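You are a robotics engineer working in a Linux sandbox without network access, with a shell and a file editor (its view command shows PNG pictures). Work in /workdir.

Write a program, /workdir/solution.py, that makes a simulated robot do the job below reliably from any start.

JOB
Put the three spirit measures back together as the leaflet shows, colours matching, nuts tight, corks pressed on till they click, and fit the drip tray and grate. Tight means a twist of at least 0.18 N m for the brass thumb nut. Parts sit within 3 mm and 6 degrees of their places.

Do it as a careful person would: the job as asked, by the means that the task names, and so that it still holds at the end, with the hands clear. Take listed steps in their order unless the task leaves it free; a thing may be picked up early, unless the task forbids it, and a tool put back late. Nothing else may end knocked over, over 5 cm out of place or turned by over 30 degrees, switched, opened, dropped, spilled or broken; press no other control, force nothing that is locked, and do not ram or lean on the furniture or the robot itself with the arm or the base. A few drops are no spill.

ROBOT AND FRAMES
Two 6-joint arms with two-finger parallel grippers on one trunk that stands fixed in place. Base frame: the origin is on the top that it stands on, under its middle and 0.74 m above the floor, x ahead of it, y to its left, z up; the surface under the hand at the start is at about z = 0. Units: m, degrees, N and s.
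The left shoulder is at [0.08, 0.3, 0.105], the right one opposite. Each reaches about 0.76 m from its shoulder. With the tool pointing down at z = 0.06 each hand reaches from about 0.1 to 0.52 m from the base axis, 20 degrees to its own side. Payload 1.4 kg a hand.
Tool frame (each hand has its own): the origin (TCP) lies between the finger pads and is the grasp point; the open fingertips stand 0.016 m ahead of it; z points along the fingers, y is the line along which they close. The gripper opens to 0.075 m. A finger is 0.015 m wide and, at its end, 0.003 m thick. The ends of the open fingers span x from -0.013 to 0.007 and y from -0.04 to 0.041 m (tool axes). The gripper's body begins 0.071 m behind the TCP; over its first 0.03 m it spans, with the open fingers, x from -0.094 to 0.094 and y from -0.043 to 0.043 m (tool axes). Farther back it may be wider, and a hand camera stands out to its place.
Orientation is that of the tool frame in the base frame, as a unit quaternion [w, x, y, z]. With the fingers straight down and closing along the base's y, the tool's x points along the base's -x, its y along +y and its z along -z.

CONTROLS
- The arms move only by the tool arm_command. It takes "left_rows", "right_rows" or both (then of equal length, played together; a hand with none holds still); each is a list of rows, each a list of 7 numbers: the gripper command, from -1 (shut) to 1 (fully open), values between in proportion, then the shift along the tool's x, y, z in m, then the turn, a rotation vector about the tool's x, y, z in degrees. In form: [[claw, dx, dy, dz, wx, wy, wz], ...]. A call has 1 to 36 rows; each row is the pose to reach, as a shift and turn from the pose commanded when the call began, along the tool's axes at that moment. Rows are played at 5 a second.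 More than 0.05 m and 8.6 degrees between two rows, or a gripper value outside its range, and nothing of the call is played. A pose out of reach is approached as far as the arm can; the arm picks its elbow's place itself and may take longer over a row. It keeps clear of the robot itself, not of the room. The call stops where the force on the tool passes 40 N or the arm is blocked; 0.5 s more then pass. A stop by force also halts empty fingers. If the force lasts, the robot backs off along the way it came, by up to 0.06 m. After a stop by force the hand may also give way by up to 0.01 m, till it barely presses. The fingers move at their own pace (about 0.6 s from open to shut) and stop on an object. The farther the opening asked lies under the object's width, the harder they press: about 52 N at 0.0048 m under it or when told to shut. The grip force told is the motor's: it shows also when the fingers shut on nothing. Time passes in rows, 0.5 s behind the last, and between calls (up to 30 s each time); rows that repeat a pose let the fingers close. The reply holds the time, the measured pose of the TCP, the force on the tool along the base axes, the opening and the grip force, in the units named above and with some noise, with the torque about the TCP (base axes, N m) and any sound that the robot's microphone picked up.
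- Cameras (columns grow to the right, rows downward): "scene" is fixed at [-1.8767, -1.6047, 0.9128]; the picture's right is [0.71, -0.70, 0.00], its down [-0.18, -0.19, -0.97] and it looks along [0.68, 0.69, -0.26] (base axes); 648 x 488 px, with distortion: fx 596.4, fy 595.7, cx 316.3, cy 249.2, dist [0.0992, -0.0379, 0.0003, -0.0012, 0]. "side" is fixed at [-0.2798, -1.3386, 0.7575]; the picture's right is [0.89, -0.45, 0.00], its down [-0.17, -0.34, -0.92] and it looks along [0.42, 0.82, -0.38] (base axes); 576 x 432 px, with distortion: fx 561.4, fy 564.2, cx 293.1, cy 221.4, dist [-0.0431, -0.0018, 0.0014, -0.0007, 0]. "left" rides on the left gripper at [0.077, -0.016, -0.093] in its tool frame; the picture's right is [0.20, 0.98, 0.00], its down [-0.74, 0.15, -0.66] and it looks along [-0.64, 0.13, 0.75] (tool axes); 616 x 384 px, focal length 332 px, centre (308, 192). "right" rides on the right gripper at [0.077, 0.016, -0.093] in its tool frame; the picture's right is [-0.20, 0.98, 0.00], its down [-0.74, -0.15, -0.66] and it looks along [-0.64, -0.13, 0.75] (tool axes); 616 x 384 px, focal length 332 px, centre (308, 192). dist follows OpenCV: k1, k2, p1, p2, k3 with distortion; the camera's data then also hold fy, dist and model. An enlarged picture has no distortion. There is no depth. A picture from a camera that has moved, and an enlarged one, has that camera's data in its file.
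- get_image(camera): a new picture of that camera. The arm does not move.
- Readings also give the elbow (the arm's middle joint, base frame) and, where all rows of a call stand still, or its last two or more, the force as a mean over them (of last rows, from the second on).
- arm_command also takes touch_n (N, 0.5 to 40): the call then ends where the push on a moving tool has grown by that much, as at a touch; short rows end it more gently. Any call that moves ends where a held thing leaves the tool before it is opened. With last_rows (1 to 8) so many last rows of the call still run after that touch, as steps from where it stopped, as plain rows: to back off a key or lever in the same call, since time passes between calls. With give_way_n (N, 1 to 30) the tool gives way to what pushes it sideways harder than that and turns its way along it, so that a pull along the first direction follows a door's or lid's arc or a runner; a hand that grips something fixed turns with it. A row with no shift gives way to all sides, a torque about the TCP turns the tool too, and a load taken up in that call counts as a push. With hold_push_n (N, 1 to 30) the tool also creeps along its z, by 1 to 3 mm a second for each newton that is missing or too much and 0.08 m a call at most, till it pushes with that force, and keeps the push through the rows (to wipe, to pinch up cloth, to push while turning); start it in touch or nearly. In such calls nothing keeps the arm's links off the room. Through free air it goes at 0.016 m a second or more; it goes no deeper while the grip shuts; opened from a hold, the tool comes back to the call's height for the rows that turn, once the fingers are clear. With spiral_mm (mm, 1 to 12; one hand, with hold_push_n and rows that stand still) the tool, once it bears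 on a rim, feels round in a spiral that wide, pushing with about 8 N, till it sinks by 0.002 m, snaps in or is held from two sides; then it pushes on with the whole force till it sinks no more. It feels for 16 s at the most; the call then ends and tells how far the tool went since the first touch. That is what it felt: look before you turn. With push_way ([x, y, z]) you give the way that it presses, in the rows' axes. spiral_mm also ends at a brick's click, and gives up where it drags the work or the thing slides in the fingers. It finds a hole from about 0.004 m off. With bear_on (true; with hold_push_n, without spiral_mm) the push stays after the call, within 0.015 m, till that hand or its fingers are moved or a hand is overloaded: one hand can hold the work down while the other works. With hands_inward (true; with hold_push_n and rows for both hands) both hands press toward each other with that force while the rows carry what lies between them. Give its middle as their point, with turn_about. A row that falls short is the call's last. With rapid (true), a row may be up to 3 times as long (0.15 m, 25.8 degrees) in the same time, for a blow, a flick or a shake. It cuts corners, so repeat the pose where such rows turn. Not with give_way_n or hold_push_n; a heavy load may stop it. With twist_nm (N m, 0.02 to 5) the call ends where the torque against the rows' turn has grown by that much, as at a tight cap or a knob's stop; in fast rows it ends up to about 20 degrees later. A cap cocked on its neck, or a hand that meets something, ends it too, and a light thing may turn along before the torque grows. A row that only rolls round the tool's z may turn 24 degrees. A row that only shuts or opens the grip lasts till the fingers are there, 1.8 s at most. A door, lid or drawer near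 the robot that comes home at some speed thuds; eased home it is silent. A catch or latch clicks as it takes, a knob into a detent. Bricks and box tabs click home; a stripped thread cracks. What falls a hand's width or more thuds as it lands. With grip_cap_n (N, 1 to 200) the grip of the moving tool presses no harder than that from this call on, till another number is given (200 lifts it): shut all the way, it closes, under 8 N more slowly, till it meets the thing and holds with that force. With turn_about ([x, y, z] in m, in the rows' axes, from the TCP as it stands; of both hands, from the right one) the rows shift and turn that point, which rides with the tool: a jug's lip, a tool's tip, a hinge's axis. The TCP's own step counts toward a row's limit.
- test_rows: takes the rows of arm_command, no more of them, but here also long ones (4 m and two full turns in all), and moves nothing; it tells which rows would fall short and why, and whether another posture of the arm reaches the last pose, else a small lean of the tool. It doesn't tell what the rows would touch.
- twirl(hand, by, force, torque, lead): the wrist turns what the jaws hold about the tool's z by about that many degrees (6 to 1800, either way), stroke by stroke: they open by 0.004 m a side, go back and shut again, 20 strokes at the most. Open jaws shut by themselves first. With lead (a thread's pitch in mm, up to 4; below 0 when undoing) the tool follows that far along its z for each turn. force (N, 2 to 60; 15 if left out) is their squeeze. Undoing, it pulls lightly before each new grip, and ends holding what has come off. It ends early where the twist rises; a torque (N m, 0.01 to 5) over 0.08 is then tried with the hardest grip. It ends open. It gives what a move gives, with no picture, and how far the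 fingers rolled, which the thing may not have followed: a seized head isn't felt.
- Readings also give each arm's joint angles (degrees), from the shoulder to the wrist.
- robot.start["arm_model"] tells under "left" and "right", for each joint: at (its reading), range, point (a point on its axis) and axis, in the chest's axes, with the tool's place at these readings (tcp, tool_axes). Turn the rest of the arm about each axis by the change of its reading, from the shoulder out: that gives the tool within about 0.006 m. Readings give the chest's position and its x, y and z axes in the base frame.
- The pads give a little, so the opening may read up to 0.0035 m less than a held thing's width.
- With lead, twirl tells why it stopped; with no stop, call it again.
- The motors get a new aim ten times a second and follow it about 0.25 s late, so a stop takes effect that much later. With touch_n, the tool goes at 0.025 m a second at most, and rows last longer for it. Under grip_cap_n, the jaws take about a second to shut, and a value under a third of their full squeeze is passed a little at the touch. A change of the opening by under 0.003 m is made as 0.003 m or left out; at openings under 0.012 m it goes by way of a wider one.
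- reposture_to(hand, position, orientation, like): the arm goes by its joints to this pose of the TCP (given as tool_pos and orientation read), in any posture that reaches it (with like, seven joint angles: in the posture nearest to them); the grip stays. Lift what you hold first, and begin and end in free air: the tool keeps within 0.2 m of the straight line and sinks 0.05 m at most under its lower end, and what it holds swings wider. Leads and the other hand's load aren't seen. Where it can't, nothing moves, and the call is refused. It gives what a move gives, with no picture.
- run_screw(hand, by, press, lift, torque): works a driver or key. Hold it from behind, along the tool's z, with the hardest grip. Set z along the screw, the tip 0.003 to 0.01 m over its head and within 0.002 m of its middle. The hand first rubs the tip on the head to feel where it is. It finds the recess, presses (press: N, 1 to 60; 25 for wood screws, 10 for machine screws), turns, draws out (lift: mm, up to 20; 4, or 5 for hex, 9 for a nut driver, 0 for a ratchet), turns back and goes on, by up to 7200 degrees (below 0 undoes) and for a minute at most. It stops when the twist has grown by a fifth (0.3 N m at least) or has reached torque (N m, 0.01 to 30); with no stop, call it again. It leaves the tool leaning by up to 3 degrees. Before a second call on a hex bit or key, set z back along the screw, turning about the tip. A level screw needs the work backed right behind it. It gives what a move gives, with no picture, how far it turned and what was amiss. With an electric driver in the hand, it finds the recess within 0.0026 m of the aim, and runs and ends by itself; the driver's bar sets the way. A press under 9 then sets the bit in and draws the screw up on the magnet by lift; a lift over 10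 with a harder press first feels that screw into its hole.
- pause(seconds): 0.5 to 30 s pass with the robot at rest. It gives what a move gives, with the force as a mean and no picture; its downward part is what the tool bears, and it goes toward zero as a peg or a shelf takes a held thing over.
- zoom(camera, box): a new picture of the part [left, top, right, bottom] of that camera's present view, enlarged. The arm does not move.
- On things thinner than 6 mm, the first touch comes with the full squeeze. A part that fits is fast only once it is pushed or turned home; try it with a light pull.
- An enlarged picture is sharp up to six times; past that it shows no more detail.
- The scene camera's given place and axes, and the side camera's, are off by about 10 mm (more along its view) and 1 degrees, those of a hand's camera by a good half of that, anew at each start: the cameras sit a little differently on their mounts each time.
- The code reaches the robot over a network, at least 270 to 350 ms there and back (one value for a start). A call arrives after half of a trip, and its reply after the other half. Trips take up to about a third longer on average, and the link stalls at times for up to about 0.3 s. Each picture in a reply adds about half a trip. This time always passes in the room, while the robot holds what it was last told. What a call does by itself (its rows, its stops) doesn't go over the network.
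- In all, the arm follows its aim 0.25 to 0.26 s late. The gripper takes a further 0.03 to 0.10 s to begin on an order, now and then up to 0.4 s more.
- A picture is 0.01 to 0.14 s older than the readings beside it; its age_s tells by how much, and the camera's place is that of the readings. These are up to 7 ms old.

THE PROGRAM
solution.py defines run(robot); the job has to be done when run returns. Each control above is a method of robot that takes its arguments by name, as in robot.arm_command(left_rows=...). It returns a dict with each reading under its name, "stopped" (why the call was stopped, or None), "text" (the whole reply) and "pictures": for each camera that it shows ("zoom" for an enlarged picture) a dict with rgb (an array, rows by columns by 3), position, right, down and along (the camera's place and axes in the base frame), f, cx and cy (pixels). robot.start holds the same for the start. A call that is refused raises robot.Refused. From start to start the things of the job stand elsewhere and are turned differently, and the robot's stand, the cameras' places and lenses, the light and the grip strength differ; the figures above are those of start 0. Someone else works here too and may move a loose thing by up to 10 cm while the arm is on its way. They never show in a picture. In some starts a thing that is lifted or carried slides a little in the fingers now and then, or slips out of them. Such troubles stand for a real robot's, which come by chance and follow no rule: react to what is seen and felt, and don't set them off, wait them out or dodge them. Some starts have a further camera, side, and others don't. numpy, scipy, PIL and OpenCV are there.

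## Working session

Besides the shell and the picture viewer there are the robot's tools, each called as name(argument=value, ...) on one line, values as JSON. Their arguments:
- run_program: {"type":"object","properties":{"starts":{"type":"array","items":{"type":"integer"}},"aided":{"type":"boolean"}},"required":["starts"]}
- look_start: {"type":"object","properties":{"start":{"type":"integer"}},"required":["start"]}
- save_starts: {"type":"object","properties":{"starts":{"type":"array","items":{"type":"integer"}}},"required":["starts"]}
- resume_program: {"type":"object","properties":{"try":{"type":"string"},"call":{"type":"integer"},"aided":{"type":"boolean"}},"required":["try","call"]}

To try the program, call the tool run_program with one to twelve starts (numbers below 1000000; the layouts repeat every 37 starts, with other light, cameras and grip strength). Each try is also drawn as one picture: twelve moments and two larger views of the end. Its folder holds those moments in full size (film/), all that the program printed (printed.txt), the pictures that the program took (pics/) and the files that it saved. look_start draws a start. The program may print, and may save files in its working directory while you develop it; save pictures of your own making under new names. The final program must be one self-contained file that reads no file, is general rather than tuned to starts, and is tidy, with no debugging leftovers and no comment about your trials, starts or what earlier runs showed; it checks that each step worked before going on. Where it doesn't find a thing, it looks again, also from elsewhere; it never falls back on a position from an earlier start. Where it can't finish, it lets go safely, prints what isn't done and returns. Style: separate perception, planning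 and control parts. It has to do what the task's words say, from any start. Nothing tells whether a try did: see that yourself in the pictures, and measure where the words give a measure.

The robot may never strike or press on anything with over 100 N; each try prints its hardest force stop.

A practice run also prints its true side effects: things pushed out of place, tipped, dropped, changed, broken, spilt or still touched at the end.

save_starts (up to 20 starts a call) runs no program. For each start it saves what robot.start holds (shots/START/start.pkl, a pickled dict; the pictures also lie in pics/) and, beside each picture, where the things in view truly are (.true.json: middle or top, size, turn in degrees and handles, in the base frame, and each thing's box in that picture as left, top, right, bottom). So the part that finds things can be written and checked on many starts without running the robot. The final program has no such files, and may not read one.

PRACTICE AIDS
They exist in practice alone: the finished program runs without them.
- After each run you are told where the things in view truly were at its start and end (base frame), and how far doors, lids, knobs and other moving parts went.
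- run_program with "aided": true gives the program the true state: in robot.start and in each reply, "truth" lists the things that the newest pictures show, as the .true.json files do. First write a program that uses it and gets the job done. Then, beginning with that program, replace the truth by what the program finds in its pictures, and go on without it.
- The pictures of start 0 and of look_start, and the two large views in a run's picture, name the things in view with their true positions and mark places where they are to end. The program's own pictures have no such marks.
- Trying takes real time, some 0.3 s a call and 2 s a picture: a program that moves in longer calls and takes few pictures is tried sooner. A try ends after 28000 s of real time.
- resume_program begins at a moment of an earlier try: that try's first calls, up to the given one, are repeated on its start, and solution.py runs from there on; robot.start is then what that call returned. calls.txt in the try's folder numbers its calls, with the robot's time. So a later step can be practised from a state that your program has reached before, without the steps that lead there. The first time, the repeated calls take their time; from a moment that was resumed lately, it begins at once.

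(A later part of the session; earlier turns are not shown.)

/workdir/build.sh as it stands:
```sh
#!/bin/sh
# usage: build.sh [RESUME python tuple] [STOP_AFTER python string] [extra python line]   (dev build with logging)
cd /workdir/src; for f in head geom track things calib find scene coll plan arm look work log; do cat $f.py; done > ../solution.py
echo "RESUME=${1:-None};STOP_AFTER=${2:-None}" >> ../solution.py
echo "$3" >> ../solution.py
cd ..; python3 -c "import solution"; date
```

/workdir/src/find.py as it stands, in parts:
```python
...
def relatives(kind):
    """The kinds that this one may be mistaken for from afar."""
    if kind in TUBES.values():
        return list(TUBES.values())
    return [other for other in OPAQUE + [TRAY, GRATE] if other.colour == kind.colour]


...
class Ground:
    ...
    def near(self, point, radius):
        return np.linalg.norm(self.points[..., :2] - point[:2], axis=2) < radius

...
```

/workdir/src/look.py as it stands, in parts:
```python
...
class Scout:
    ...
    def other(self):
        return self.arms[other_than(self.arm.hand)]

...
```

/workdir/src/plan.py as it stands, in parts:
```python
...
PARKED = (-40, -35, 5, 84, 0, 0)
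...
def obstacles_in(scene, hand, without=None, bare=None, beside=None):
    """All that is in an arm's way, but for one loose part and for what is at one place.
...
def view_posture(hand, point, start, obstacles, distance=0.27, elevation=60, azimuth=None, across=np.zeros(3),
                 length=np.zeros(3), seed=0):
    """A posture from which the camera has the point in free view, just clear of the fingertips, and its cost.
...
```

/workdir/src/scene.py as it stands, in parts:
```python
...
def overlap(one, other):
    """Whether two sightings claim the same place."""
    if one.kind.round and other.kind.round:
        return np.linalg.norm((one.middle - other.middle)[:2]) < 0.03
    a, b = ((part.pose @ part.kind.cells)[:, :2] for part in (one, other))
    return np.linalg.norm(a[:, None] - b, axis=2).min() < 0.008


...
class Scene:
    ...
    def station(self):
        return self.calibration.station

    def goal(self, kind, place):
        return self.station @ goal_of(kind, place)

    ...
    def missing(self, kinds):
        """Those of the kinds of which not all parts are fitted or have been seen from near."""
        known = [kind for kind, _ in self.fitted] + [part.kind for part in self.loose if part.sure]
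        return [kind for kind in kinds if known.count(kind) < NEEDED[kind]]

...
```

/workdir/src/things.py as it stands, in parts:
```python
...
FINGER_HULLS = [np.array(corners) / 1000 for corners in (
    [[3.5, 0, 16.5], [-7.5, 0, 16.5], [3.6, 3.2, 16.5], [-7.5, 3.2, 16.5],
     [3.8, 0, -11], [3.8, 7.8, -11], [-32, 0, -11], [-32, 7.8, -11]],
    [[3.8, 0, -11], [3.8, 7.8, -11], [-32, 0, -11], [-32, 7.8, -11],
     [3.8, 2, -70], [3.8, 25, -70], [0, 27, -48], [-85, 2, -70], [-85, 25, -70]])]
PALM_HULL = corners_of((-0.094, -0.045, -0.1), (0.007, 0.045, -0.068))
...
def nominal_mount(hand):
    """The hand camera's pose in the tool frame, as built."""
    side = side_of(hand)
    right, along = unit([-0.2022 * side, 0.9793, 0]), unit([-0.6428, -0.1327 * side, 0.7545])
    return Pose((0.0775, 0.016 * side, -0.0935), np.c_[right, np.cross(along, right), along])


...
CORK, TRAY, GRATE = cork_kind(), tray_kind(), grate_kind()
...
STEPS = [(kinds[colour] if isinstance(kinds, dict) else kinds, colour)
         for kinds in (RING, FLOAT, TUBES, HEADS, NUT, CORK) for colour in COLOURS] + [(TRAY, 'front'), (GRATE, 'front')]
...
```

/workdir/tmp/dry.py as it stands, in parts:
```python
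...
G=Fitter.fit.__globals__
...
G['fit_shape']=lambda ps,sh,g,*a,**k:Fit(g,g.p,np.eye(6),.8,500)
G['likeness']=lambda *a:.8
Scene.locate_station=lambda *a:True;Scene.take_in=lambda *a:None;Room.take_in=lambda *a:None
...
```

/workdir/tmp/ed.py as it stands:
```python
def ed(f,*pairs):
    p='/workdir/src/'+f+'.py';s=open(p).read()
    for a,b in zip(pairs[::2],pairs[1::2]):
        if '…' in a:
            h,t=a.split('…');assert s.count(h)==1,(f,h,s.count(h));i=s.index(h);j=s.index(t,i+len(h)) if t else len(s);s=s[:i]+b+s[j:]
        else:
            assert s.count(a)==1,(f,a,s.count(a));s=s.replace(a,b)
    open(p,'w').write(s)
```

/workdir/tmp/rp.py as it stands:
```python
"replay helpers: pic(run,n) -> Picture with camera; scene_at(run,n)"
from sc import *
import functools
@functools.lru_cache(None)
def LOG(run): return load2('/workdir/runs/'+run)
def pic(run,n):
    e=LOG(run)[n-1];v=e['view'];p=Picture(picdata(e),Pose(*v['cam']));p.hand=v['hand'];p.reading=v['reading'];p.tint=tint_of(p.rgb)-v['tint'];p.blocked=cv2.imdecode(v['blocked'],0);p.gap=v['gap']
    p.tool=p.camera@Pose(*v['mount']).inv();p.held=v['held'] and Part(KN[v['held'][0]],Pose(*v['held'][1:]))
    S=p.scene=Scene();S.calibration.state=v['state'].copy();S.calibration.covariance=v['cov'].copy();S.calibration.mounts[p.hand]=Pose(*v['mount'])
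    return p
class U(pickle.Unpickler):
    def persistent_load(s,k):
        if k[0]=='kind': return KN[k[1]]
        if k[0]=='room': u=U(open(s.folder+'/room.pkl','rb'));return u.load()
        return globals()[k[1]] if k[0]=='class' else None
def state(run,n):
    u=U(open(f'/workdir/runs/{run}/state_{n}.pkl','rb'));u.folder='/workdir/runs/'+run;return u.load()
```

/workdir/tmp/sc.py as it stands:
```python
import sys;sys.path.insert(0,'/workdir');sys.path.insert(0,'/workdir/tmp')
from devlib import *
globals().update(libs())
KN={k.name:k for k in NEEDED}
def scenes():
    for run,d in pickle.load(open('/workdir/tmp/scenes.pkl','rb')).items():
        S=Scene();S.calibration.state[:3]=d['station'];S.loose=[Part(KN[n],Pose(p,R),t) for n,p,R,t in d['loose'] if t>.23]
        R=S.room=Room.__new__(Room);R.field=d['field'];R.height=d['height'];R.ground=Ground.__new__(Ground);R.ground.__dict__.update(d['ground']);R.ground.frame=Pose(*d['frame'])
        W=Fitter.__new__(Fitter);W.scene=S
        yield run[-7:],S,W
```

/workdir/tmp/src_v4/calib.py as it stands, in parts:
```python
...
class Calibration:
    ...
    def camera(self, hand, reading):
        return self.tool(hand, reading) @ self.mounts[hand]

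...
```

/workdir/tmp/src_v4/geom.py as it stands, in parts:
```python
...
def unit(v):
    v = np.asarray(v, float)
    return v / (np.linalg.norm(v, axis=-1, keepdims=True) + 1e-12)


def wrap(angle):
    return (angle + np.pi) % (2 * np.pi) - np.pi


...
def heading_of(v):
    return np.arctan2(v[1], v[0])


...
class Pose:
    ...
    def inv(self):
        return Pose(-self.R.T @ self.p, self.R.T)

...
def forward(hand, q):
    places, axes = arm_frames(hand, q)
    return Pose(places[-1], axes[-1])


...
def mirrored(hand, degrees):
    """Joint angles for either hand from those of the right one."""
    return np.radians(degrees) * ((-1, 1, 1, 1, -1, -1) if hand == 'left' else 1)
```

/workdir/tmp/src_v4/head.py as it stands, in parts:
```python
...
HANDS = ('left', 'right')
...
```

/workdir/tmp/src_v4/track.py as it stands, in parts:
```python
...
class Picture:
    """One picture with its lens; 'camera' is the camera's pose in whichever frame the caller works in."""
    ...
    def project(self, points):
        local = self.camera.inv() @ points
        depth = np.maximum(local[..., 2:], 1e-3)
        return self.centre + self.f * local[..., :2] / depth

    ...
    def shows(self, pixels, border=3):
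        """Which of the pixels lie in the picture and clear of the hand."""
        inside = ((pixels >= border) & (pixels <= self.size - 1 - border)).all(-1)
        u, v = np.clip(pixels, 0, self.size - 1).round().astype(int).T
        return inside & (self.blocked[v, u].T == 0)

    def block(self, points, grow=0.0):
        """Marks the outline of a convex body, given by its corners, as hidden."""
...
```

```bash
cd /workdir/tmp; python3 - <<'E'
from ed import ed
ed('scene',"""        \"\"\"Takes in a part that was seen from near. With all tubes…    def candidates""",
'''        """Takes in a part that was seen from near. Once all of a sort are known, other sightings of it were false."""
        part.sure = True
        self.loose = [other for other in self.loose if not overlap(part, other)] + [part]
        self.loose = [other for other in self.loose if other.sure or self.missing(relatives(other.kind))]

''')
E
sed -i "s/^G\['likeness'\]/G['seek_long']=lambda ps,k,pose,*a:Part(k,pose,.8)\nG['likeness']/" dry.py
cat > t1.py <<'E'
from rp import *
for run,S,W in scenes():
  if run[-2:] in ('t0','40','41','44'):
    S.fitted=list(STEPS[:19]);S.loose=[];G=S.goal(GRATE,'front');out=[]
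    for h in HANDS:
      for turn in (.65,-.65):
        ob=obstacles_in(S,h);q,c=view_posture(h,G@GRATE.middle,mirrored(h,PARKED),ob,.22,52,heading_of(-S.station.R[:,0])+turn,length=G.R[:,1])
        if q is None: out.append('none');continue
        d=dict(rgb=np.zeros((384,616,3),np.uint8),f=332,cx=308,cy=192);p=Picture(d,nominal_mount(h))
        for hull in FINGER_HULLS:
            for side in (1,-1): p.block((hull+(0,.0375,0))*(1,side,1),.0005)
        p.block(PALM_HULL);p.camera=forward(h,q)@nominal_mount(h)
        e=G.inv()@p.camera.p
        out.append('%s%+.1f c%.1f az%d el%d d%.2f vis%.2f hull%d'%(h[0],turn,c,np.degrees(wrap(heading_of(e)-np.pi)),np.degrees(np.arcsin(unit(e)[2])),np.linalg.norm(e),p.shows(p.project(G@TRAY.cells)).mean(),p.shows(p.project(G@TRAY.hull)).sum()))
    print(run,' | '.join(out))
E
python3 t1.py; python3 dry.py t0 41 44 40
```

```text
_start0 l+0.7 c11.2 az-1 el46 d0.26 vis0.98 hull8 | l-0.7 c3.3 az-33 el64 d0.23 vis0.98 hull8 | r+0.7 c3.0 az20 el44 d0.24 vis0.90 hull6 | r-0.7 c3.0 az-23 el46 d0.24 vis1.00 hull8
start40 none | l-0.7 c8.4 az-54 el32 d0.27 vis1.00 hull8 | r+0.7 c2.4 az24 el45 d0.27 vis0.95 hull6 | r-0.7 c3.2 az-43 el41 d0.28 vis0.98 hull8
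start41 l+0.7 c3.1 az24 el45 d0.27 vis0.98 hull8 | l-0.7 c2.7 az-23 el46 d0.24 vis0.93 hull6 | r+0.7 c3.1 az46 el60 d0.22 vis0.95 hull8 | r-0.7 c8.4 az3 el44 d0.22 vis0.98 hull8
start44 l+0.7 c3.8 az17 el42 d0.24 vis0.98 hull8 | l-0.7 c3.0 az-23 el46 d0.24 vis0.93 hull6 | r+0.7 c3.8 az20 el44 d0.24 vis0.90 hull6 | r-0.7 c7.2 az-23 el81 d0.20 vis0.93 hull7
_start0 t 1356 calls 655 pics 211 cpu 22
start40 t 1385 calls 660 pics 211 cpu 28
start41 t 1209 calls 587 pics 190 cpu 12
start44 t 1218 calls 584 pics 190 cpu 17
```

```bash
cd /workdir; ./build.sh None None "STEPS[:]=STEPS[-2:]"
```

```text
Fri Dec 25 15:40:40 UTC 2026
```

run_program(starts=[39,40,41,45,47,48,49,50], aided=true)

```text
start 39: the program ran to its end; ended at 773 s after 468 calls; force stops 0; side effects: none; picture: runs/028_start39/film.png
truly, at the start (base frame, m): orange seal ring middle [0.439, 0.233, 0.004], turned -136.0 degrees; blue float middle [0.512, 0.235, 0.009], turned -105.0 degrees; red-banded sight tube middle [0.176, -0.138, 0.028], turned 19.0 degrees; red measure head middle [0.255, -0.342, 0.01], turned 57.0 degrees; orange seal ring middle [0.154, 0.044, 0.004], turned 83.0 degrees; green-banded sight tube middle [0.341, 0.092, 0.035], turned 78.0 degrees; green measure head middle [0.5, -0.15, 0.01], turned -63.0 degrees; orange seal ring middle [0.264, 0.055, 0.004], turned -108.0 degrees; blue float middle [0.137, 0.107, 0.009], turned -65.0 degrees; yellow-banded sight tube middle [0.351, 0.158, 0.045], turned -139.0 degrees; yellow measure head middle [0.117, -0.49, 0.01], turned -99.0 degrees; black drip tray middle [0.611, 0.056, 0.009], turned 179.0 degrees; steel drip grate middle [0.435, -0.478, 0.013], turned -99.0 degrees; brass thumb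 nut middle [0.282, -0.417, 0.006], turned -52.0 degrees; bottle cork middle [0.153, -0.197, 0.012], turned 137.0 degrees; brass thumb nut middle [0.426, -0.169, 0.006], turned 76.0 degrees
truly, at the end (base frame, m): orange seal ring middle [0.439, 0.233, 0.004], turned -136.0 degrees; blue float middle [0.512, 0.235, 0.009], turned -105.0 degrees; red-banded sight tube middle [0.176, -0.138, 0.028], turned 19.0 degrees; red measure head middle [0.255, -0.342, 0.01], turned 57.0 degrees; orange seal ring middle [0.154, 0.044, 0.004], turned 83.0 degrees; blue float middle [0.443, -0.071, 0.009], turned -83.0 degrees; green-banded sight tube middle [0.341, 0.092, 0.035], turned 78.0 degrees; green measure head middle [0.5, -0.15, 0.01], turned -63.0 degrees; orange seal ring middle [0.264, 0.055, 0.004], turned -108.0 degrees; blue float middle [0.137, 0.107, 0.009], turned -65.0 degrees; yellow-banded sight tube middle [0.351, 0.158, 0.045], turned -139.0 degrees; yellow measure head middle [0.117, -0.49, 0.01], turned -99.0 degrees; black drip tray middle [0.276, -0.15, 0.014], turned 90.0 degrees; steel drip grate middle [0.277, -0.149, 0.022], turned 90.0 degrees; brass thumb nut middle [0.282, -0.417, 0.006], turned -52.0 degrees; bottle cork middle [0.153, -0.197, 0.012], turned 137.0 degrees
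t=772 calls=468 133 the tray does not show in the fingers; 233 the tray does not go down into its place; 261 the tray does not show in the fingers

start 40: the program ran to its end; ended at 1240 s after 530 calls; force stops 0; side effects: none; picture: runs/028_start40/film.png
truly, at the start (base frame, m): orange seal ring middle [0.196, -0.191, 0.004], turned -75.0 degrees; blue float middle [0.163, -0.089, 0.009], turned 62.0 degrees; red-banded sight tube middle [0.129, 0.013, 0.028], turned 4.0 degrees; red measure head middle [0.404, -0.518, 0.01], turned -123.0 degrees; orange seal ring middle [0.079, -0.046, 0.004], turned -149.0 degrees; green-banded sight tube middle [0.155, 0.098, 0.035], turned 115.0 degrees; green measure head middle [0.371, -0.006, 0.01], turned -5.0 degrees; orange seal ring middle [0.082, 0.145, 0.004], turned -150.0 degrees; blue float middle [-0.136, -0.032, 0.009], turned 21.0 degrees; yellow-banded sight tube middle [0.408, 0.094, 0.045], turned 84.0 degrees; yellow measure head middle [0.5, -0.468, 0.01], turned 140.0 degrees; black drip tray middle [0.259, 0.239, 0.009], turned -1.0 degrees; steel drip grate middle [0.245, -0.393, 0.013], turned -142.0 degrees; bottle cork middle [0.427, -0.075, 0.012], turned -13.0 degrees; brass thumb nut middle [0.238, -0.28, 0.006], turned 90.0 degrees; bottle cork middle [0.49, -0.152, 0.012], turned -98.0 degrees
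truly, at the end (base frame, m): orange seal ring middle [0.196, -0.191, 0.004], turned -75.0 degrees; blue float middle [0.163, -0.089, 0.009], turned 62.0 degrees; red-banded sight tube middle [0.129, 0.013, 0.028], turned 4.0 degrees; red measure head middle [0.404, -0.518, 0.01], turned -123.0 degrees; orange seal ring middle [0.079, -0.046, 0.004], turned -149.0 degrees; blue float middle [-0.057, -0.042, 0.009], turned -49.0 degrees; green-banded sight tube middle [0.155, 0.098, 0.035], turned 115.0 degrees; green measure head middle [0.371, -0.006, 0.01], turned -5.0 degrees; orange seal ring middle [0.082, 0.145, 0.004], turned -150.0 degrees; yellow-banded sight tube middle [0.408, 0.094, 0.045], turned 84.0 degrees; yellow measure head middle [0.5, -0.468, 0.01], turned 140.0 degrees; black drip tray middle [0.302, -0.194, 0.014], turned -45.0 degrees; steel drip grate middle [0.315, -0.189, 0.032], turned 138.0 degrees; brass thumb nut middle [0.308, 0.03, 0.006], turned -38.0 degrees; bottle cork middle [0.427, -0.075, 0.012], turned -13.0 degrees; brass thumb nut middle [0.238, -0.28, 0.006], turned 90.0 degrees
Stopped, because the left arm was held up: out of reach. Not done: grate (front).
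t=1239 calls=530 128 the tray does not show in the fingers; 221 the grate does not go down into its place; 239 neither hand can get at the grate; 300 no grate is to be found; 309 the left arm was held up: out of reach; 360 no grate is to be found; 412 no grate is to be found; 464 no grate is to be found; 516 no grate is to be found; 528 the left arm was held up: out of reach

start 41: the program ran to its end; ended at 457 s after 259 calls; force stops 0; side effects: none; picture: runs/028_start41/film.png
truly, at the start (base frame, m): orange seal ring middle [0.413, 0.115, 0.004], turned -104.0 degrees; blue float middle [0.506, 0.09, 0.009], turned 154.0 degrees; red-banded sight tube middle [0.357, 0.349, 0.028], turned 31.0 degrees; red measure head middle [0.299, -0.048, 0.01], turned 96.0 degrees; green-banded sight tube middle [0.43, 0.342, 0.035], turned -59.0 degrees; green measure head middle [0.167, 0.218, 0.01], turned -155.0 degrees; orange seal ring middle [0.114, 0.561, 0.004], turned -72.0 degrees; yellow-banded sight tube middle [0.292, 0.507, 0.045], turned -24.0 degrees; yellow measure head middle [0.124, 0.042, 0.01], turned 67.0 degrees; black drip tray middle [0.591, 0.224, 0.009], turned -95.0 degrees; steel drip grate middle [0.457, -0.086, 0.013], turned -95.0 degrees; brass thumb nut middle [0.48, 0.195, 0.006], turned -102.0 degrees; brass thumb nut middle [0.459, -0.236, 0.006], turned 84.0 degrees; bottle cork middle [0.184, -0.142, 0.012], turned -99.0 degrees; brass thumb nut middle [0.1, -0.148, 0.006], turned -13.0 degrees; bottle cork middle [0.281, -0.139, 0.012], turned 168.0 degrees
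truly, at the end (base frame, m): orange seal ring middle [0.413, 0.115, 0.004], turned -104.0 degrees; blue float middle [0.506, 0.09, 0.009], turned 154.0 degrees; red-banded sight tube middle [0.357, 0.349, 0.028], turned 31.0 degrees; red measure head middle [0.299, -0.048, 0.01], turned 96.0 degrees; blue float middle [0.244, 0.319, 0.009], turned -111.0 degrees; green-banded sight tube middle [0.43, 0.342, 0.035], turned -59.0 degrees; green measure head middle [0.167, 0.218, 0.01], turned -155.0 degrees; orange seal ring middle [0.114, 0.561, 0.004], turned -72.0 degrees; yellow measure head middle [0.124, 0.042, 0.01], turned 67.0 degrees; black drip tray middle [0.275, 0.15, 0.014], turned -90.0 degrees; steel drip grate middle [0.275, 0.148, 0.022], turned -90.0 degrees; brass thumb nut middle [0.48, 0.195, 0.006], turned -102.0 degrees; bottle cork middle [0.284, -0.239, 0.012], turned -56.0 degrees; brass thumb nut middle [0.459, -0.236, 0.006], turned 84.0 degrees; bottle cork middle [0.184, -0.142, 0.012], turned -99.0 degrees; brass thumb nut middle [0.1, -0.148, 0.006], turned -13.0 degrees
t=456 calls=259 71 the tray is no longer there; 98 the tray does not show in the fingers; 182 the tray does not show in the fingers

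start 45: the program ran to its end; ended at 834 s after 450 calls; force stops 0; side effects: none; picture: runs/028_start45/film.png
truly, at the start (base frame, m): red-banded sight tube middle [0.144, 0.117, 0.028], turned -65.0 degrees; red measure head middle [0.26, -0.379, 0.01], turned -123.0 degrees; orange seal ring middle [0.075, -0.142, 0.004], turned -122.0 degrees; blue float middle [0.17, -0.07, 0.009], turned 38.0 degrees; green-banded sight tube middle [0.437, -0.089, 0.035], turned 136.0 degrees; green measure head middle [0.18, -0.433, 0.01], turned -179.0 degrees; orange seal ring middle [0.54, -0.011, 0.004], turned 91.0 degrees; yellow-banded sight tube middle [0.227, 0.1, 0.045], turned -48.0 degrees; yellow measure head middle [0.368, -0.363, 0.01], turned 90.0 degrees; black drip tray middle [0.346, 0.213, 0.009], turned -113.0 degrees; steel drip grate middle [0.427, -0.543, 0.013], turned 116.0 degrees; brass thumb nut middle [0.167, -0.131, 0.006], turned -82.0 degrees; bottle cork middle [0.198, -0.232, 0.012], turned 170.0 degrees; brass thumb nut middle [0.497, -0.254, 0.006], turned 16.0 degrees; bottle cork middle [0.433, -0.163, 0.012], turned -46.0 degrees; brass thumb nut middle [0.493, -0.369, 0.006], turned -151.0 degrees
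truly, at the end (base frame, m): red-banded sight tube middle [0.144, 0.117, 0.028], turned -65.0 degrees; red measure head middle [0.26, -0.379, 0.01], turned -123.0 degrees; orange seal ring middle [0.075, -0.142, 0.004], turned -122.0 degrees; blue float middle [0.17, -0.07, 0.009], turned 38.0 degrees; green-banded sight tube middle [0.437, -0.089, 0.035], turned 136.0 degrees; green measure head middle [0.18, -0.433, 0.01], turned -179.0 degrees; orange seal ring middle [0.54, -0.011, 0.004], turned 91.0 degrees; blue float middle [0.468, 0.0, 0.009], turned 103.0 degrees; yellow-banded sight tube middle [0.227, 0.1, 0.045], turned -48.0 degrees; yellow measure head middle [0.368, -0.363, 0.01], turned 90.0 degrees; black drip tray middle [0.276, -0.149, 0.014], turned 90.0 degrees; steel drip grate middle [0.277, -0.151, 0.022], turned -90.0 degrees; brass thumb nut middle [0.167, -0.131, 0.006], turned -82.0 degrees; bottle cork middle [0.198, -0.232, 0.012], turned 170.0 degrees; brass thumb nut middle [0.497, -0.254, 0.006], turned 16.0 degrees; brass thumb nut middle [0.493, -0.369, 0.006], turned -151.0 degrees
t=833 calls=450 128 the tray does not show in the fingers; 232 the tray does not show in the fingers; 267 the tray does not show in the fingers

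start 47: the program ran to its end; ended at 1273 s after 762 calls; force stops 0; side effects: none; picture: runs/028_start47/film.png
truly, at the start (base frame, m): orange seal ring middle [0.288, 0.065, 0.004], turned 20.0 degrees; blue float middle [0.262, 0.144, 0.009], turned -177.0 degrees; red-banded sight tube middle [0.456, 0.072, 0.028], turned -45.0 degrees; red measure head middle [0.386, -0.535, 0.01], turned -177.0 degrees; orange seal ring middle [0.203, 0.093, 0.004], turned -67.0 degrees; blue float middle [0.504, 0.293, 0.009], turned -47.0 degrees; green-banded sight tube middle [0.129, -0.035, 0.035], turned 174.0 degrees; green measure head middle [0.179, -0.11, 0.01], turned -63.0 degrees; orange seal ring middle [0.388, 0.072, 0.004], turned 177.0 degrees; yellow-banded sight tube middle [0.223, 0.233, 0.045], turned -46.0 degrees; yellow measure head middle [0.302, -0.326, 0.01], turned -38.0 degrees; black drip tray middle [0.455, 0.2, 0.009], turned 0.0 degrees; steel drip grate middle [0.461, -0.337, 0.013], turned -116.0 degrees; brass thumb nut middle [0.239, -0.325, 0.006], turned -25.0 degrees; bottle cork middle [0.188, -0.424, 0.012], turned -73.0 degrees; bottle cork middle [0.469, -0.131, 0.012], turned -155.0 degrees
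truly, at the end (base frame, m): orange seal ring middle [0.288, 0.065, 0.004], turned 20.0 degrees; blue float middle [0.262, 0.144, 0.009], turned -177.0 degrees; red-banded sight tube middle [0.456, 0.072, 0.028], turned -45.0 degrees; red measure head middle [0.386, -0.535, 0.01], turned -177.0 degrees; orange seal ring middle [0.203, 0.093, 0.004], turned -67.0 degrees; green-banded sight tube middle [0.129, -0.035, 0.035], turned 174.0 degrees; green measure head middle [0.179, -0.11, 0.01], turned -63.0 degrees; orange seal ring middle [0.388, 0.072, 0.004], turned 177.0 degrees; blue float middle [0.364, 0.013, 0.009], turned -11.0 degrees; yellow-banded sight tube middle [0.223, 0.233, 0.045], turned -46.0 degrees; yellow measure head middle [0.302, -0.326, 0.01], turned -38.0 degrees; black drip tray middle [0.275, -0.151, 0.014], turned -90.0 degrees; steel drip grate middle [0.275, -0.15, 0.022], turned -90.0 degrees; brass thumb nut middle [0.239, -0.325, 0.006], turned -25.0 degrees; bottle cork middle [0.188, -0.424, 0.012], turned -73.0 degrees; brass thumb nut middle [0.175, -0.237, 0.006], turned -11.0 degrees
t=1272 calls=762 179 the tray does not show in the fingers; 293 the tray does not show in the fingers

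start 48: the program ran to its end; ended at 384 s after 215 calls; force stops 0; side effects: none; picture: runs/028_start48/film.png
truly, at the start (base frame, m): orange seal ring middle [0.131, 0.019, 0.004], turned -37.0 degrees; blue float middle [0.063, -0.06, 0.009], turned 36.0 degrees; red-banded sight tube middle [0.344, 0.081, 0.028], turned -11.0 degrees; red measure head middle [0.201, -0.392, 0.01], turned 88.0 degrees; orange seal ring middle [0.178, 0.228, 0.004], turned 58.0 degrees; green-banded sight tube middle [0.385, 0.301, 0.035], turned 33.0 degrees; green measure head middle [0.306, -0.288, 0.01], turned 100.0 degrees; orange seal ring middle [0.094, 0.168, 0.004], turned -3.0 degrees; yellow-banded sight tube middle [0.278, 0.096, 0.045], turned -20.0 degrees; yellow measure head middle [0.158, -0.142, 0.01], turned 3.0 degrees; black drip tray middle [0.513, 0.174, 0.009], turned -90.0 degrees; steel drip grate middle [0.368, -0.489, 0.013], turned -98.0 degrees; brass thumb nut middle [0.409, -0.194, 0.006], turned 101.0 degrees; bottle cork middle [0.129, -0.444, 0.012], turned -121.0 degrees; brass thumb nut middle [0.446, -0.325, 0.006], turned 71.0 degrees; bottle cork middle [0.263, -0.469, 0.012], turned 147.0 degrees
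truly, at the end (base frame, m): orange seal ring middle [0.131, 0.019, 0.004], turned -37.0 degrees; blue float middle [0.063, -0.06, 0.009], turned 36.0 degrees; red-banded sight tube middle [0.344, 0.081, 0.028], turned -11.0 degrees; red measure head middle [0.201, -0.392, 0.01], turned 88.0 degrees; orange seal ring middle [0.178, 0.228, 0.004], turned 58.0 degrees; blue float middle [0.427, -0.063, 0.009], turned 22.0 degrees; green-banded sight tube middle [0.385, 0.301, 0.035], turned 33.0 degrees; green measure head middle [0.306, -0.288, 0.01], turned 100.0 degrees; orange seal ring middle [0.094, 0.168, 0.004], turned -3.0 degrees; yellow-banded sight tube middle [0.278, 0.096, 0.045], turned -20.0 degrees; yellow measure head middle [0.158, -0.142, 0.01], turned 3.0 degrees; black drip tray middle [0.226, -0.099, 0.014], turned -90.0 degrees; steel drip grate middle [0.227, -0.098, 0.022], turned 90.0 degrees; brass thumb nut middle [0.409, -0.194, 0.006], turned 101.0 degrees; bottle cork middle [0.129, -0.444, 0.012], turned -121.0 degrees; brass thumb nut middle [0.446, -0.325, 0.006], turned 71.0 degrees
t=384 calls=215 82 the tray does not show in the fingers

start 49: the program ran to its end; ended at 676 s after 388 calls; force stops 0; side effects: none; picture: runs/028_start49/film.png
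truly, at the start (base frame, m): orange seal ring middle [0.154, 0.002, 0.004], turned 4.0 degrees; blue float middle [0.216, 0.304, 0.009], turned 88.0 degrees; red-banded sight tube middle [0.329, 0.167, 0.028], turned -126.0 degrees; red measure head middle [0.195, -0.223, 0.01], turned 78.0 degrees; orange seal ring middle [0.261, 0.369, 0.004], turned 30.0 degrees; blue float middle [0.413, 0.078, 0.009], turned -49.0 degrees; green-banded sight tube middle [0.284, 0.294, 0.035], turned 24.0 degrees; green measure head middle [0.444, -0.003, 0.01], turned 173.0 degrees; orange seal ring middle [0.253, 0.2, 0.004], turned -179.0 degrees; blue float middle [0.402, 0.317, 0.009], turned 108.0 degrees; yellow-banded sight tube middle [0.153, 0.074, 0.045], turned 159.0 degrees; yellow measure head middle [0.444, -0.17, 0.01], turned -106.0 degrees; black drip tray middle [0.542, 0.146, 0.009], turned 76.0 degrees; steel drip grate middle [0.466, -0.349, 0.013], turned -68.0 degrees; brass thumb nut middle [0.41, -0.096, 0.006], turned -79.0 degrees; bottle cork middle [0.349, -0.362, 0.012], turned -18.0 degrees
truly, at the end (base frame, m): orange seal ring middle [0.154, 0.002, 0.004], turned 4.0 degrees; red-banded sight tube middle [0.329, 0.167, 0.028], turned -126.0 degrees; red measure head middle [0.195, -0.223, 0.01], turned 78.0 degrees; orange seal ring middle [0.261, 0.369, 0.004], turned 30.0 degrees; blue float middle [0.413, 0.078, 0.009], turned -49.0 degrees; green-banded sight tube middle [0.284, 0.294, 0.035], turned 24.0 degrees; green measure head middle [0.444, -0.003, 0.01], turned 173.0 degrees; orange seal ring middle [0.253, 0.2, 0.004], turned -179.0 degrees; yellow-banded sight tube middle [0.153, 0.074, 0.045], turned 159.0 degrees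; yellow measure head middle [0.444, -0.17, 0.01], turned -106.0 degrees; black drip tray middle [0.275, -0.049, 0.014], turned 90.0 degrees; steel drip grate middle [0.276, -0.048, 0.022], turned 90.0 degrees; brass thumb nut middle [0.41, -0.096, 0.006], turned -79.0 degrees; bottle cork middle [0.349, -0.362, 0.012], turned -18.0 degrees; brass thumb nut middle [0.221, -0.287, 0.006], turned 44.0 degrees; bottle cork middle [0.359, -0.497, 0.012], turned 116.0 degrees
t=676 calls=388 156 the tray does not go down into its place; 189 the tray does not show in the fingers; 221 the tray does not show in the fingers

start 50: the program ran to its end; ended at 1579 s after 735 calls; force stops 0; side effects: none; picture: runs/028_start50/film.png
truly, at the start (base frame, m): orange seal ring middle [0.469, 0.165, 0.004], turned -2.0 degrees; blue float middle [0.443, 0.248, 0.009], turned -30.0 degrees; red-banded sight tube middle [0.565, 0.173, 0.028], turned -180.0 degrees; red measure head middle [0.345, -0.171, 0.01], turned -168.0 degrees; blue float middle [0.399, 0.137, 0.009], turned -27.0 degrees; green-banded sight tube middle [0.233, 0.339, 0.035], turned 114.0 degrees; green measure head middle [0.206, -0.155, 0.01], turned -104.0 degrees; orange seal ring middle [0.453, 0.59, 0.004], turned 5.0 degrees; yellow-banded sight tube middle [0.353, 0.432, 0.045], turned -67.0 degrees; yellow measure head middle [0.117, 0.05, 0.01], turned 112.0 degrees; black drip tray middle [0.529, 0.404, 0.009], turned -117.0 degrees; steel drip grate middle [0.422, -0.088, 0.013], turned -96.0 degrees; brass thumb nut middle [0.248, -0.045, 0.006], turned 123.0 degrees; bottle cork middle [0.357, -0.341, 0.012], turned 120.0 degrees; brass thumb nut middle [0.125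, -0.22, 0.006], turned -136.0 degrees; bottle cork middle [0.562, 0.083, 0.012], turned -157.0 degrees
truly, at the end (base frame, m): blue float middle [0.443, 0.248, 0.009], turned -30.0 degrees; red-banded sight tube middle [0.565, 0.173, 0.028], turned -180.0 degrees; red measure head middle [0.345, -0.171, 0.01], turned -168.0 degrees; orange seal ring middle [0.173, 0.45, 0.004], turned -130.0 degrees; green-banded sight tube middle [0.233, 0.339, 0.035], turned 114.0 degrees; green measure head middle [0.206, -0.155, 0.01], turned -104.0 degrees; blue float middle [0.323, 0.339, 0.009], turned -42.0 degrees; yellow-banded sight tube middle [0.353, 0.432, 0.045], turned -67.0 degrees; yellow measure head middle [0.117, 0.05, 0.01], turned 112.0 degrees; black drip tray middle [0.276, 0.149, 0.014], turned 90.0 degrees; steel drip grate middle [0.422, -0.088, 0.013], turned -96.0 degrees; brass thumb nut middle [0.442, 0.081, 0.006], turned -118.0 degrees; brass thumb nut middle [0.252, -0.043, 0.006], turned 124.0 degrees; bottle cork middle [0.357, -0.341, 0.012], turned 120.0 degrees; brass thumb nut middle [0.125, -0.22, 0.006], turned -136.0 degrees; bottle cork middle [0.562, 0.083, 0.012], turned -157.0 degrees
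Stopped, because the tray does not show in the fingers. Not done: tray (front), grate (front).
t=1578 calls=735 130 the tray does not show in the fingers; 207 the tray is no longer there; 273 no tray is to be found; 334 no tray is to be found; 395 no tray is to be found; 456 no tray is to be found; 533 the tray does not show in the fingers; 654 the tray does not show in the fingers
```

```bash
cd /workdir; for s in 39 48; do echo "== $s"; sed -n '/state survey/,$p' runs/028_start$s/notes.txt | grep -v "station \|loose" | cut -c1-150; done
```

```text
== 39
  68 == state survey t=150 cpu=32
  71 inspect tray -> tray [0.611 0.064 0.006] [0. 0. 1.] 0.82
  71 move tray left cost 1.4 lean 30.0 None
  74 take tray left [5.  1.4 0.4] 0.68
  79 gripped 0.0023 50.5 [-0.305 -0.32   1.001]
  81   held tray [ 0.4  0.1 -2. ] [-0.253 -0.381 -0.445] 0.52 152 gap 0.0023
  81 bring 0.9
  83   held tray [ 0.7  0.  -2.2] [-0.202 -0.741  0.035] 0.65 151 gap 0.0023
  85   held tray [ 1.2 -0.  -1.5] [-0.422 -0.532  0.689] 0.56 151 gap 0.0023
  91 under [-1.5  3.  -4.5]
  93   held tray [ 1.2 -0.1 -1.5] [-0.395 -0.785  0.882] 0.58 150 gap 0.0023
  99 enter 4.1 [-0.   0.3 -2.1] [ 0.256  0.054 -0.072]
 101   landed -0.8 [-1.6  3.3  6. ]
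 102   nestled [-0.  -4.   0.3] [-2.8  2.5  1.7]
 103   held tray [ 1.6  0.2 -1.8] [-0.5 -2.8  0.1] 0.64 152 gap 0.0021
 103   seated [ 0.6 -4.2  2.4] [4.3 5.4 1.6]
 108 view left 0.65 8.2
 113 view left -0.65 1.6
 117 check tray front [4.1 3.4 1. ] [ 3.1 -2.7  1.6] 0.6
 118 view right 0.65 2.2
 122 check tray front [3.2 3.3 1. ] [ 2.  -2.6  1.3] 0.58
 122 retake tray left 1.6 45.0
 126 take tray left [-4.3 -2.5  2.4] 0.54
 131 gripped 0.0021 51.0 [-0.505 -0.638  0.968]
 133   held tray [-1.2  0.6 -0.5] [-0.  -1.  -0.1] 0.08 133 gap 0.0021
 133 TROUBLE the tray does not show in the fingers
 136 view left 0.65 10.0
 141 view left -0.65 1.3
 145 check tray front [3.3 3.7 5.3] [ 2.4 -0.8  0.8] 0.6
 146 view right 0.65 2.2
 150 check tray front [1.  4.6 5.5] [-0.155 -0.636  1.01 ] 0.55
 150 retake tray left 1.71 38.0
 154 take tray left [-5.2 -3.4  1.2] 0.56
 164 gripped 0.0023 51.4 [-0.8 -0.9  1.7]
 166   held tray [-2.8  0.4 -0.3] [ 0.305 -0.387  0.263] 0.58 153 gap 0.0023
 168   held tray [-2.4  0.4 -0.9] [ 0.29  -0.376  0.007] 0.63 148 gap 0.0023
 173 enter 4.1 [ 0.4   -0.325  0.849] [ 0.073 -0.046 -0.066]
 175   landed -0.7 [-1.1  1.8  3.2]
 176   nestled [ 1.7 -4.1  2.1] [-1.8  1.3  1.9]
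 177   held tray [-0.6 -0.2 -6. ] [-0.2 -1.2  0.2] 0.48 135 gap 0.0023
 177   seated [ 2.  -0.2  6.4] [2.  7.9 1.9]
 179   held tray [ 4.7 -0.8 -9.7] [-1.3 -0.1 -0.3] 0.54 147 gap 0.0023
 185 enter 4.1 [ 1.1 -0.9  0.7] [-0.165 -0.178 -0.134]
 187   landed 2.6 [-0.5  0.5  5.8]
 188   nestled [ 2.8 -4.1  6. ] [-0.5 -0.3  2.6]
 189   held tray [-0.8 -0.2 -5.2] [-0.4 -1.2  1.1] 0.49 136 gap 0.0023
 189   seated [  1.9 -12.2   7. ] [12.3  8.9  1.7]
 190 watch 0.9
 193   held tray [ 2.6 -0.3 -6.9] [-0.834 -0.65   0.122] 0.55 144 gap 0.0023
 194   aside [-0.  -5.3 -0.5] [-0.797  0.203 -0.3  ] 0.63 True
 200 enter 4.1 [-1.1  0.6 -0. ] [ 0.2   -0.01  -0.258]
 202   landed -0.5 [-0.5  3.2  5.3]
 203   nestled [ 3.  -4.9  3.4] [-0.7  0.6  2.8]
 204   held tray [-0.4 -0.2 -6. ] [-0.6 -2.1  0.4] 0.51 152 gap 0.0025
 205   aside [ 0.7 -2.2 -0.6] [-0.114 -0.844  0.47 ] 0.61 True
 205   seated [ 4.6 -5.2  6.2] [6.9 7.9 2.3]
 207   held tray [-0.3 -0.5 -5.6] [-0.8 -1.9 -0. ] 0.46 136 gap 0.0023
 208   aside [ 0.191 -0.174 -0.227] [ 0.11  -0.17   0.192] 0.63 True
 214 enter 4.1 [-0.9  0.8 -1.1] [0.157 0.188 0.04 ]
 216   landed 1.8 [-2.4  3.4 10. ]
 217   nestled [-0.3 -3.3  2.2] [-3.5  1.3  1. ]
 218   held tray [-3.5 -1.6 -2.7] [ 0.6 -8.1  0.5] 0.56 140 gap 0.0023
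 219   aside [ 0.5 -2.5 -1.5] [ 0.7  0.9 -1.4] 0.54 True
 219   seated [ -2.5 -11.5   7.7] [11.8 18.2  5.3]
 221   held tray [-2.6 -0.1 -2. ] [-0.4 -6.   0.6] 0.54 150 gap 0.0023
 222   aside [-0.4  1.2 -0.3] [ 0.61   0.905 -0.149] 0.63 True
 228 enter 4.1 [-0.  -0.1 -2.2] [-0.124  0.058 -0.013]
 230   landed 0.3 [-1.6  4.4  5.3]
 231   nestled [ 1.6 -3.9  3.8] [-2.7  1.   2.1]
 232   held tray [-2.4 -0.1 -2.4] [-0.9 -9.7  0.7] 0.52 145 gap 0.0023
 233   aside [-0.9  3.7 -0.6] [ 0.6  0.9 -1.2] 0.55 True
 233   seated [ 0.7 -2.1  9. ] [ 2.2 16.   3.6]
 233 TROUBLE the tray does not go down into its place
 237 view left 0.65 10.2
 242 view left -0.65 1.3
 246 check tray front [5.1 7.2 4.9] [ 4.2 -3.8  3.3] 0.64
 247 view right 0.65 2.2
 251 check tray front [4.9 7.  5. ] [ 3.9 -3.8  3.4] 0.63
 251 retake tray right 1.6 30.0
 254 take tray right [-5.2  2.1  1.2] 0.66
 259 gripped 0.0021 50.9 [1.3 0.4 1.2]
 261   held tray [-2.1 -0.2  1.1] [-0.496  0.216 -0.404] 0.33 153 gap 0.0019
 261 TROUBLE the tray does not show in the fingers
 264 view right 0.65 1.6
 269 view right -0.65 1.4
 273 check tray front [5.  3.3 1.7] [ 3.  -4.3  1.6] 0.64
 274 view left 0.65 11.2
 278 check tray front [5.2 4.6 1.9] [ 3.2 -4.4  1.6] 0.59
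 278 retake tray right 1.96 30.0
 282 take tray right [-6.2  7.7 -4.2] 0.55
 287 gripped 0.0023 50.8 [-1.3  1.   4.5]
 289   held tray [-1.7 -0.3 -5.4] [-0.6 -1.  -0.6] 0.54 165 gap 0.0023
 291   held tray [-1.8 -0.4 -5.2] [-0.4 -1.1 -0.9] 0.48 165 gap 0.0023
 296 enter 4.1 [-0.3 -0.3 -1. ] [ 0.047  0.087 -0.065]
 298   landed 4.6 [-2.5 -2.2 15. ]
 299   nestled [1.4 1.3 3.3] [-2.9  0.5  3.8]
 300   held tray [-0.4 -0.7 -5.2] [-0.2 -1.2 -0.3] 0.51 162 gap 0.0023
 300   seated [4.1 0.3 2.3] [4.1 4.6 1.2]
 305 view right 0.65 1.9
 310 view right -0.65 1.4
 314 check tray front [3.  2.4 0.7] [ 1.3 -2.8  1. ] 0.64
 315 view left 0.65 11.2
 319 check tray front [3.3 3.  1.1] [ 1.6 -3.1  0.8] 0.6
 319 retake tray right 2.09 -15.0
 323 take tray right [-2.9 -3.5  0.2] 0.74
 330 gripped 0.0023 51.1 [-0.1  0.3 -1.3]
 332   held tray [ 0.529 -0.091 -0.164] [-0.  -1.5 -0. ] 0.59 149 gap 0.0023
 334   held tray [ 0.849 -0.156 -0.111] [-0.2 -1.6 -0. ] 0.67 149 gap 0.0023
 340 enter 4.1 [-1.6 -0.4 -1.2] [-0.093  0.409  0.004]
 342   landed -1.4 [-3.1 -4.9  9.4]
 343   nestled [5.  0.5 1.2] [-2.2 -0.2  5.6]
 344   held tray [ 0.8 -0.1 -1. ] [-0.5  1.5 -0.3] 0.71 147 gap 0.0025
 344   seated [5.9 1.7 6.5] [ 6.2 12.1  3.1]
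 346   held tray [ 1.1 -0.2 -0.7] [-0.1  1.5  0.1] 0.66 149 gap 0.0023
 352 enter 4.1 [-0.736 -0.008 -0.376] [ 0.012  0.131 -0.127]
 354   landed -1.1 [-2.9 -5.   9. ]
 355   nestled [4.8 0.6 1.4] [-3.2 -0.1  7.6]
 356   held tray [ 0.7 -0.2 -1.5] [-0.6  4.4 -0.4] 0.72 148 gap 0.0025
 356   seated [5.  1.3 5.3] [5.1 9.7 2.8]
 357 watch 7.4
 360   held tray [-0.6 -0.2 -1.7] [-0.   4.1  0.2] 0.7 146 gap 0.0023
 361   aside [-0.5  0.9 -2.2] [-0.451  0.064 -0.005] 0.7 True
 365 enter 4.1 [-0.573 -0.181 -0.089] [-0.022  0.016 -0.086]
 367   landed -2.4 [-0.3 -3.9  7.1]
 368   nestled [ 5.5 -0.   0.6] [-2.9 -0.2  5.9]
 369   held tray [ 0.867 -0.266 -0.957] [-0.7  4.9 -0.5] 0.59 148 gap 0.0023
 370   aside [0.5 0.2 2. ] [ 1.1 -0.5 -0.3] 0.76 True
 370   seated [6.7 2.1 5.1] [7.  8.9 3.3]
 372   held tray [-0.7 -0.2 -1.9] [-0.   6.6  0.2] 0.68 148 gap 0.0023
 373   aside [ 0.4  1.4 -2.3] [-0.619 -0.533 -0.042] 0.7 True
 379 enter 4.1 [-1.2  0.4 -1. ] [0.111 0.433 0.2  ]
 381   landed -2.1 [-1.8 -2.3  7.4]
 382   nestled [5. 0. 1.] [-4.1 -0.7  5.8]
 383   held tray [ 3.8 -0.6 -2.5] [-1.4  6.4  0.6] 0.67 145 gap 0.0023
 384   aside [-0.373 -0.019  0.658] [ 0.394 -0.466  0.375] 0.71 True
 384   seated [5.1 3.9 4.4] [6.4 6.4 2.9]
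 386   held tray [-1.  -0.3 -2. ] [-0.2  8.3  0.3] 0.73 149 gap 0.0023
 387   aside [ 0.451  0.693 -0.602] [ 0.753 -0.201  0.653] 0.65 True
 393 enter 4.1 [-1.3 -0.2 -1.1] [-0.139  0.301  0.206]
 395   landed 2.9 [-1.7 -2.9 15.5]
 396   nestled [ 1.7 -1.6 -1.3] [-2.7  0.2 -0.5]
 397   held tray [ 0.768 -0.425 -0.738] [-0.2  9.2 -0.2] 0.58 150 gap 0.0023
 398   aside [1.6 0.5 1.8] [ 0.825 -0.251 -0.152] 0.66 True
 398   seated [ 2.5  0.8 -2. ] [2.6 0.3 1.2]
 404 view right 0.65 1.9
 409 view right -0.65 1.4
 413 check tray front [ 1.6 -0.3  0.3] [ 1.5  0.5 -0.8] 0.61
 413 == state tray front t=682 cpu=71
 416 inspect grate -> grate [ 0.445 -0.477  0.004] [0. 0. 1.] 0.79
 416 move grate right cost 0.9 lean 23.0 None
 419 take grate right [-3.  -4.1  0.7] 0.75
 427 gripped 0.0032 50.5 [ 0.342 -0.386  0.365]
 429   held grate [ 2.  -0.1  0.8] [ 0.3 -2.1 -0.2] 0.72 215 gap 0.0032
 429 bring 0.3
 432   held grate [ 1.7 -0.   1.2] [ 0.2 -2.1 -0.2] 0.66 215 gap 0.0032
 434   held grate [ 2.1 -0.1  0.5] [-0.1 -2.  -0.2] 0.72 215 gap 0.0032
 439 under [-0.7 -0.9 -2.1]
 441   held grate [ 2.  -0.   0.6] [-0.1 -2.1 -0.3] 0.77 213 gap 0.0032
 442 enter 14.2 [0.371 0.023 0.479] [ 0.04  -0.016  0.03 ]
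 443   down 7.2 at 2.0 [-1.6  0.2] [ 0.3 -0.1  1. ]
 445   held grate [ 2.3 -0.1  0.4] [-0.3 -1.7 -0.2] 0.78 214 gap 0.0032
 449 enter 4.2 [-0.223 -0.423 -0.74 ] [ 0.128  0.009 -0.018]
 451   landed -1.3 [-2.2  0.   6.8]
 452   nestled [ 0.9  3.7 -2.2] [-2.8 -1.1  0.6]
 453   held grate [ 1.9 -0.1  0.3] [-0.015  0.297 -0.172] 0.75 221 gap 0.0032
 453   seated [ 2.3  2.7 -1.5] [ 3.5 -0.7  0.8]
 458 view right 0.65 1.6
 463 view right -0.65 1.4
 467 check grate front [ 2.1 -0.3  0.3] [ 1.9  0.5 -0.6] 0.79
 467 == state grate front t=765 cpu=79
== 48
  66 == state survey t=145 cpu=30
  69 inspect tray -> tray [0.512 0.183 0.002] [0. 0. 1.] 0.71
  69 move tray left cost 1.44 lean 38.0 None
  72 take tray left [-7.7 -7.   2.7] 0.66
  80 gripped 0.0024 53.8 [0.421 0.987 0.484]
  82   held tray [-1.1  0.8 -0.7] [ 0.5  1.1 -0.3] 0.18 136 gap 0.0024
  82 TROUBLE the tray does not show in the fingers
  85   # stopped in row 5 (left hand): the force on the tool changed by as much as was asked; the commanded pose now lies on the row's line, as far al
  85 laid [-0.9  0.3 -2.2]
  92 inspect tray -> tray [0.422 0.162 0.005] [0. 0. 1.] 0.82
  92 move tray left cost 1.38 lean 23.0 None
  95 take tray left [ 0.4 -4.6 -0.4] 0.73
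 101 gripped 0.0022 54.0 [0.5 1.3 2.6]
 103   held tray [-1.6  0.3 -2. ] [-0.3  0.5  1.2] 0.64 144 gap 0.0022
 103 bring 0.9
 105   held tray [-1.2 -0.1 -3.3] [-0.3  0.1  1.3] 0.65 142 gap 0.0022
 107   held tray [-2.8  0.4 -1.8] [ 0.136 -0.192  0.624] 0.63 140 gap 0.0022
 112 under [-2.6  3.9 -3.4]
 114   held tray [-2.6  0.3 -2.6] [ 0.173 -0.577  0.651] 0.65 140 gap 0.0022
 120 enter 4.1 [ 0.  -1.  -0.8] [-0.092  0.1   -0.035]
 122   landed 0.1 [-1.8  1.6  7.8]
 123   nestled [ 1.3 -3.6  2.9] [-2.   1.4  2.8]
 124   held tray [-0.6  0.1 -4. ] [-0.5 -2.5  0.5] 0.63 142 gap 0.0022
 124   seated [ 2.2 -1.9  6. ] [2.9 9.5 2.2]
 126   held tray [-0.7  0.2 -3.4] [-0.3 -2.1  0.3] 0.65 143 gap 0.0022
 132 enter 4.1 [-0.586  0.049 -0.804] [-0.039  0.019 -0.236]
 134   landed 3.0 [-1.1  0.8  8.8]
 135   nestled [-0.361  0.171  0.256] [-1.5  2.2  0.8]
 136   held tray [-0.5  0.2 -3.1] [-0.4 -3.8  0.1] 0.62 143 gap 0.0022
 136   seated [ 0.814  0.011 -0.016] [0.814 0.43  0.254]
 141 view left 0.65 5.1
 146 view left -0.65 1.6
 150 check tray front [ 1.8 -0.6  0.2] [ 1.5  1.  -0.9] 0.61
 150 == state tray front t=279 cpu=43
 154 inspect grate -> grate [ 0.366 -0.489  0.01 ] [0. 0. 1.] 0.77
 154 move grate right cost 0.71 lean 15.0 None
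 157 take grate right [-2.4 -3.3  1.2] 0.72
 168 gripped 0.0032 53.5 [ 3.7 -0.7  2.8]
 170   held grate [2.3 0.  1.1] [ 0.2 -2.1 -1.2] 0.66 188 gap 0.0032
 170 bring 0.4
 173   held grate [2.4 0.1 0.6] [-0.4 -1.6 -1. ] 0.66 188 gap 0.0032
 175   held grate [2.6 0.  0.1] [-0.6 -1.5 -1. ] 0.73 186 gap 0.0032
 179 under [ 0.2 -1.2 -4.4]
 181   held grate [ 2.4 -0.   0.6] [-0.8 -1.7 -1.1] 0.71 189 gap 0.0032
 187 enter 14.2 [0.362 0.506 0.299] [ 0.106 -0.072 -0.156]
 188   down 7.2 at 0.4 [-1.3 -1.7] [ 0.1 -0.4  1.5]
 190   held grate [ 2.6  0.1 -0.1] [-0.5 -1.8 -1.1] 0.76 187 gap 0.0032
 196 enter 4.2 [-0.779 -0.458  0.309] [-0.123  0.261 -0.005]
 198   landed -2.4 [ 1.6  0.3 10.3]
 199   nestled [ 0.7  2.8 -2.3] [-2.7 -1.5  3.3]
 200   held grate [ 2.3  0.  -0.6] [-0.6 -0.5 -1.2] 0.73 186 gap 0.0032
 200   seated [ 2.   2.3 -1.7] [3.1 0.3 1.1]
 205 view right 0.65 1.6
 210 view right -0.65 1.6
 214 check grate front [2.4 1.7 0.9] [0.8 2.3 0.6] 0.74
 214 == state grate front t=376 cpu=50
```

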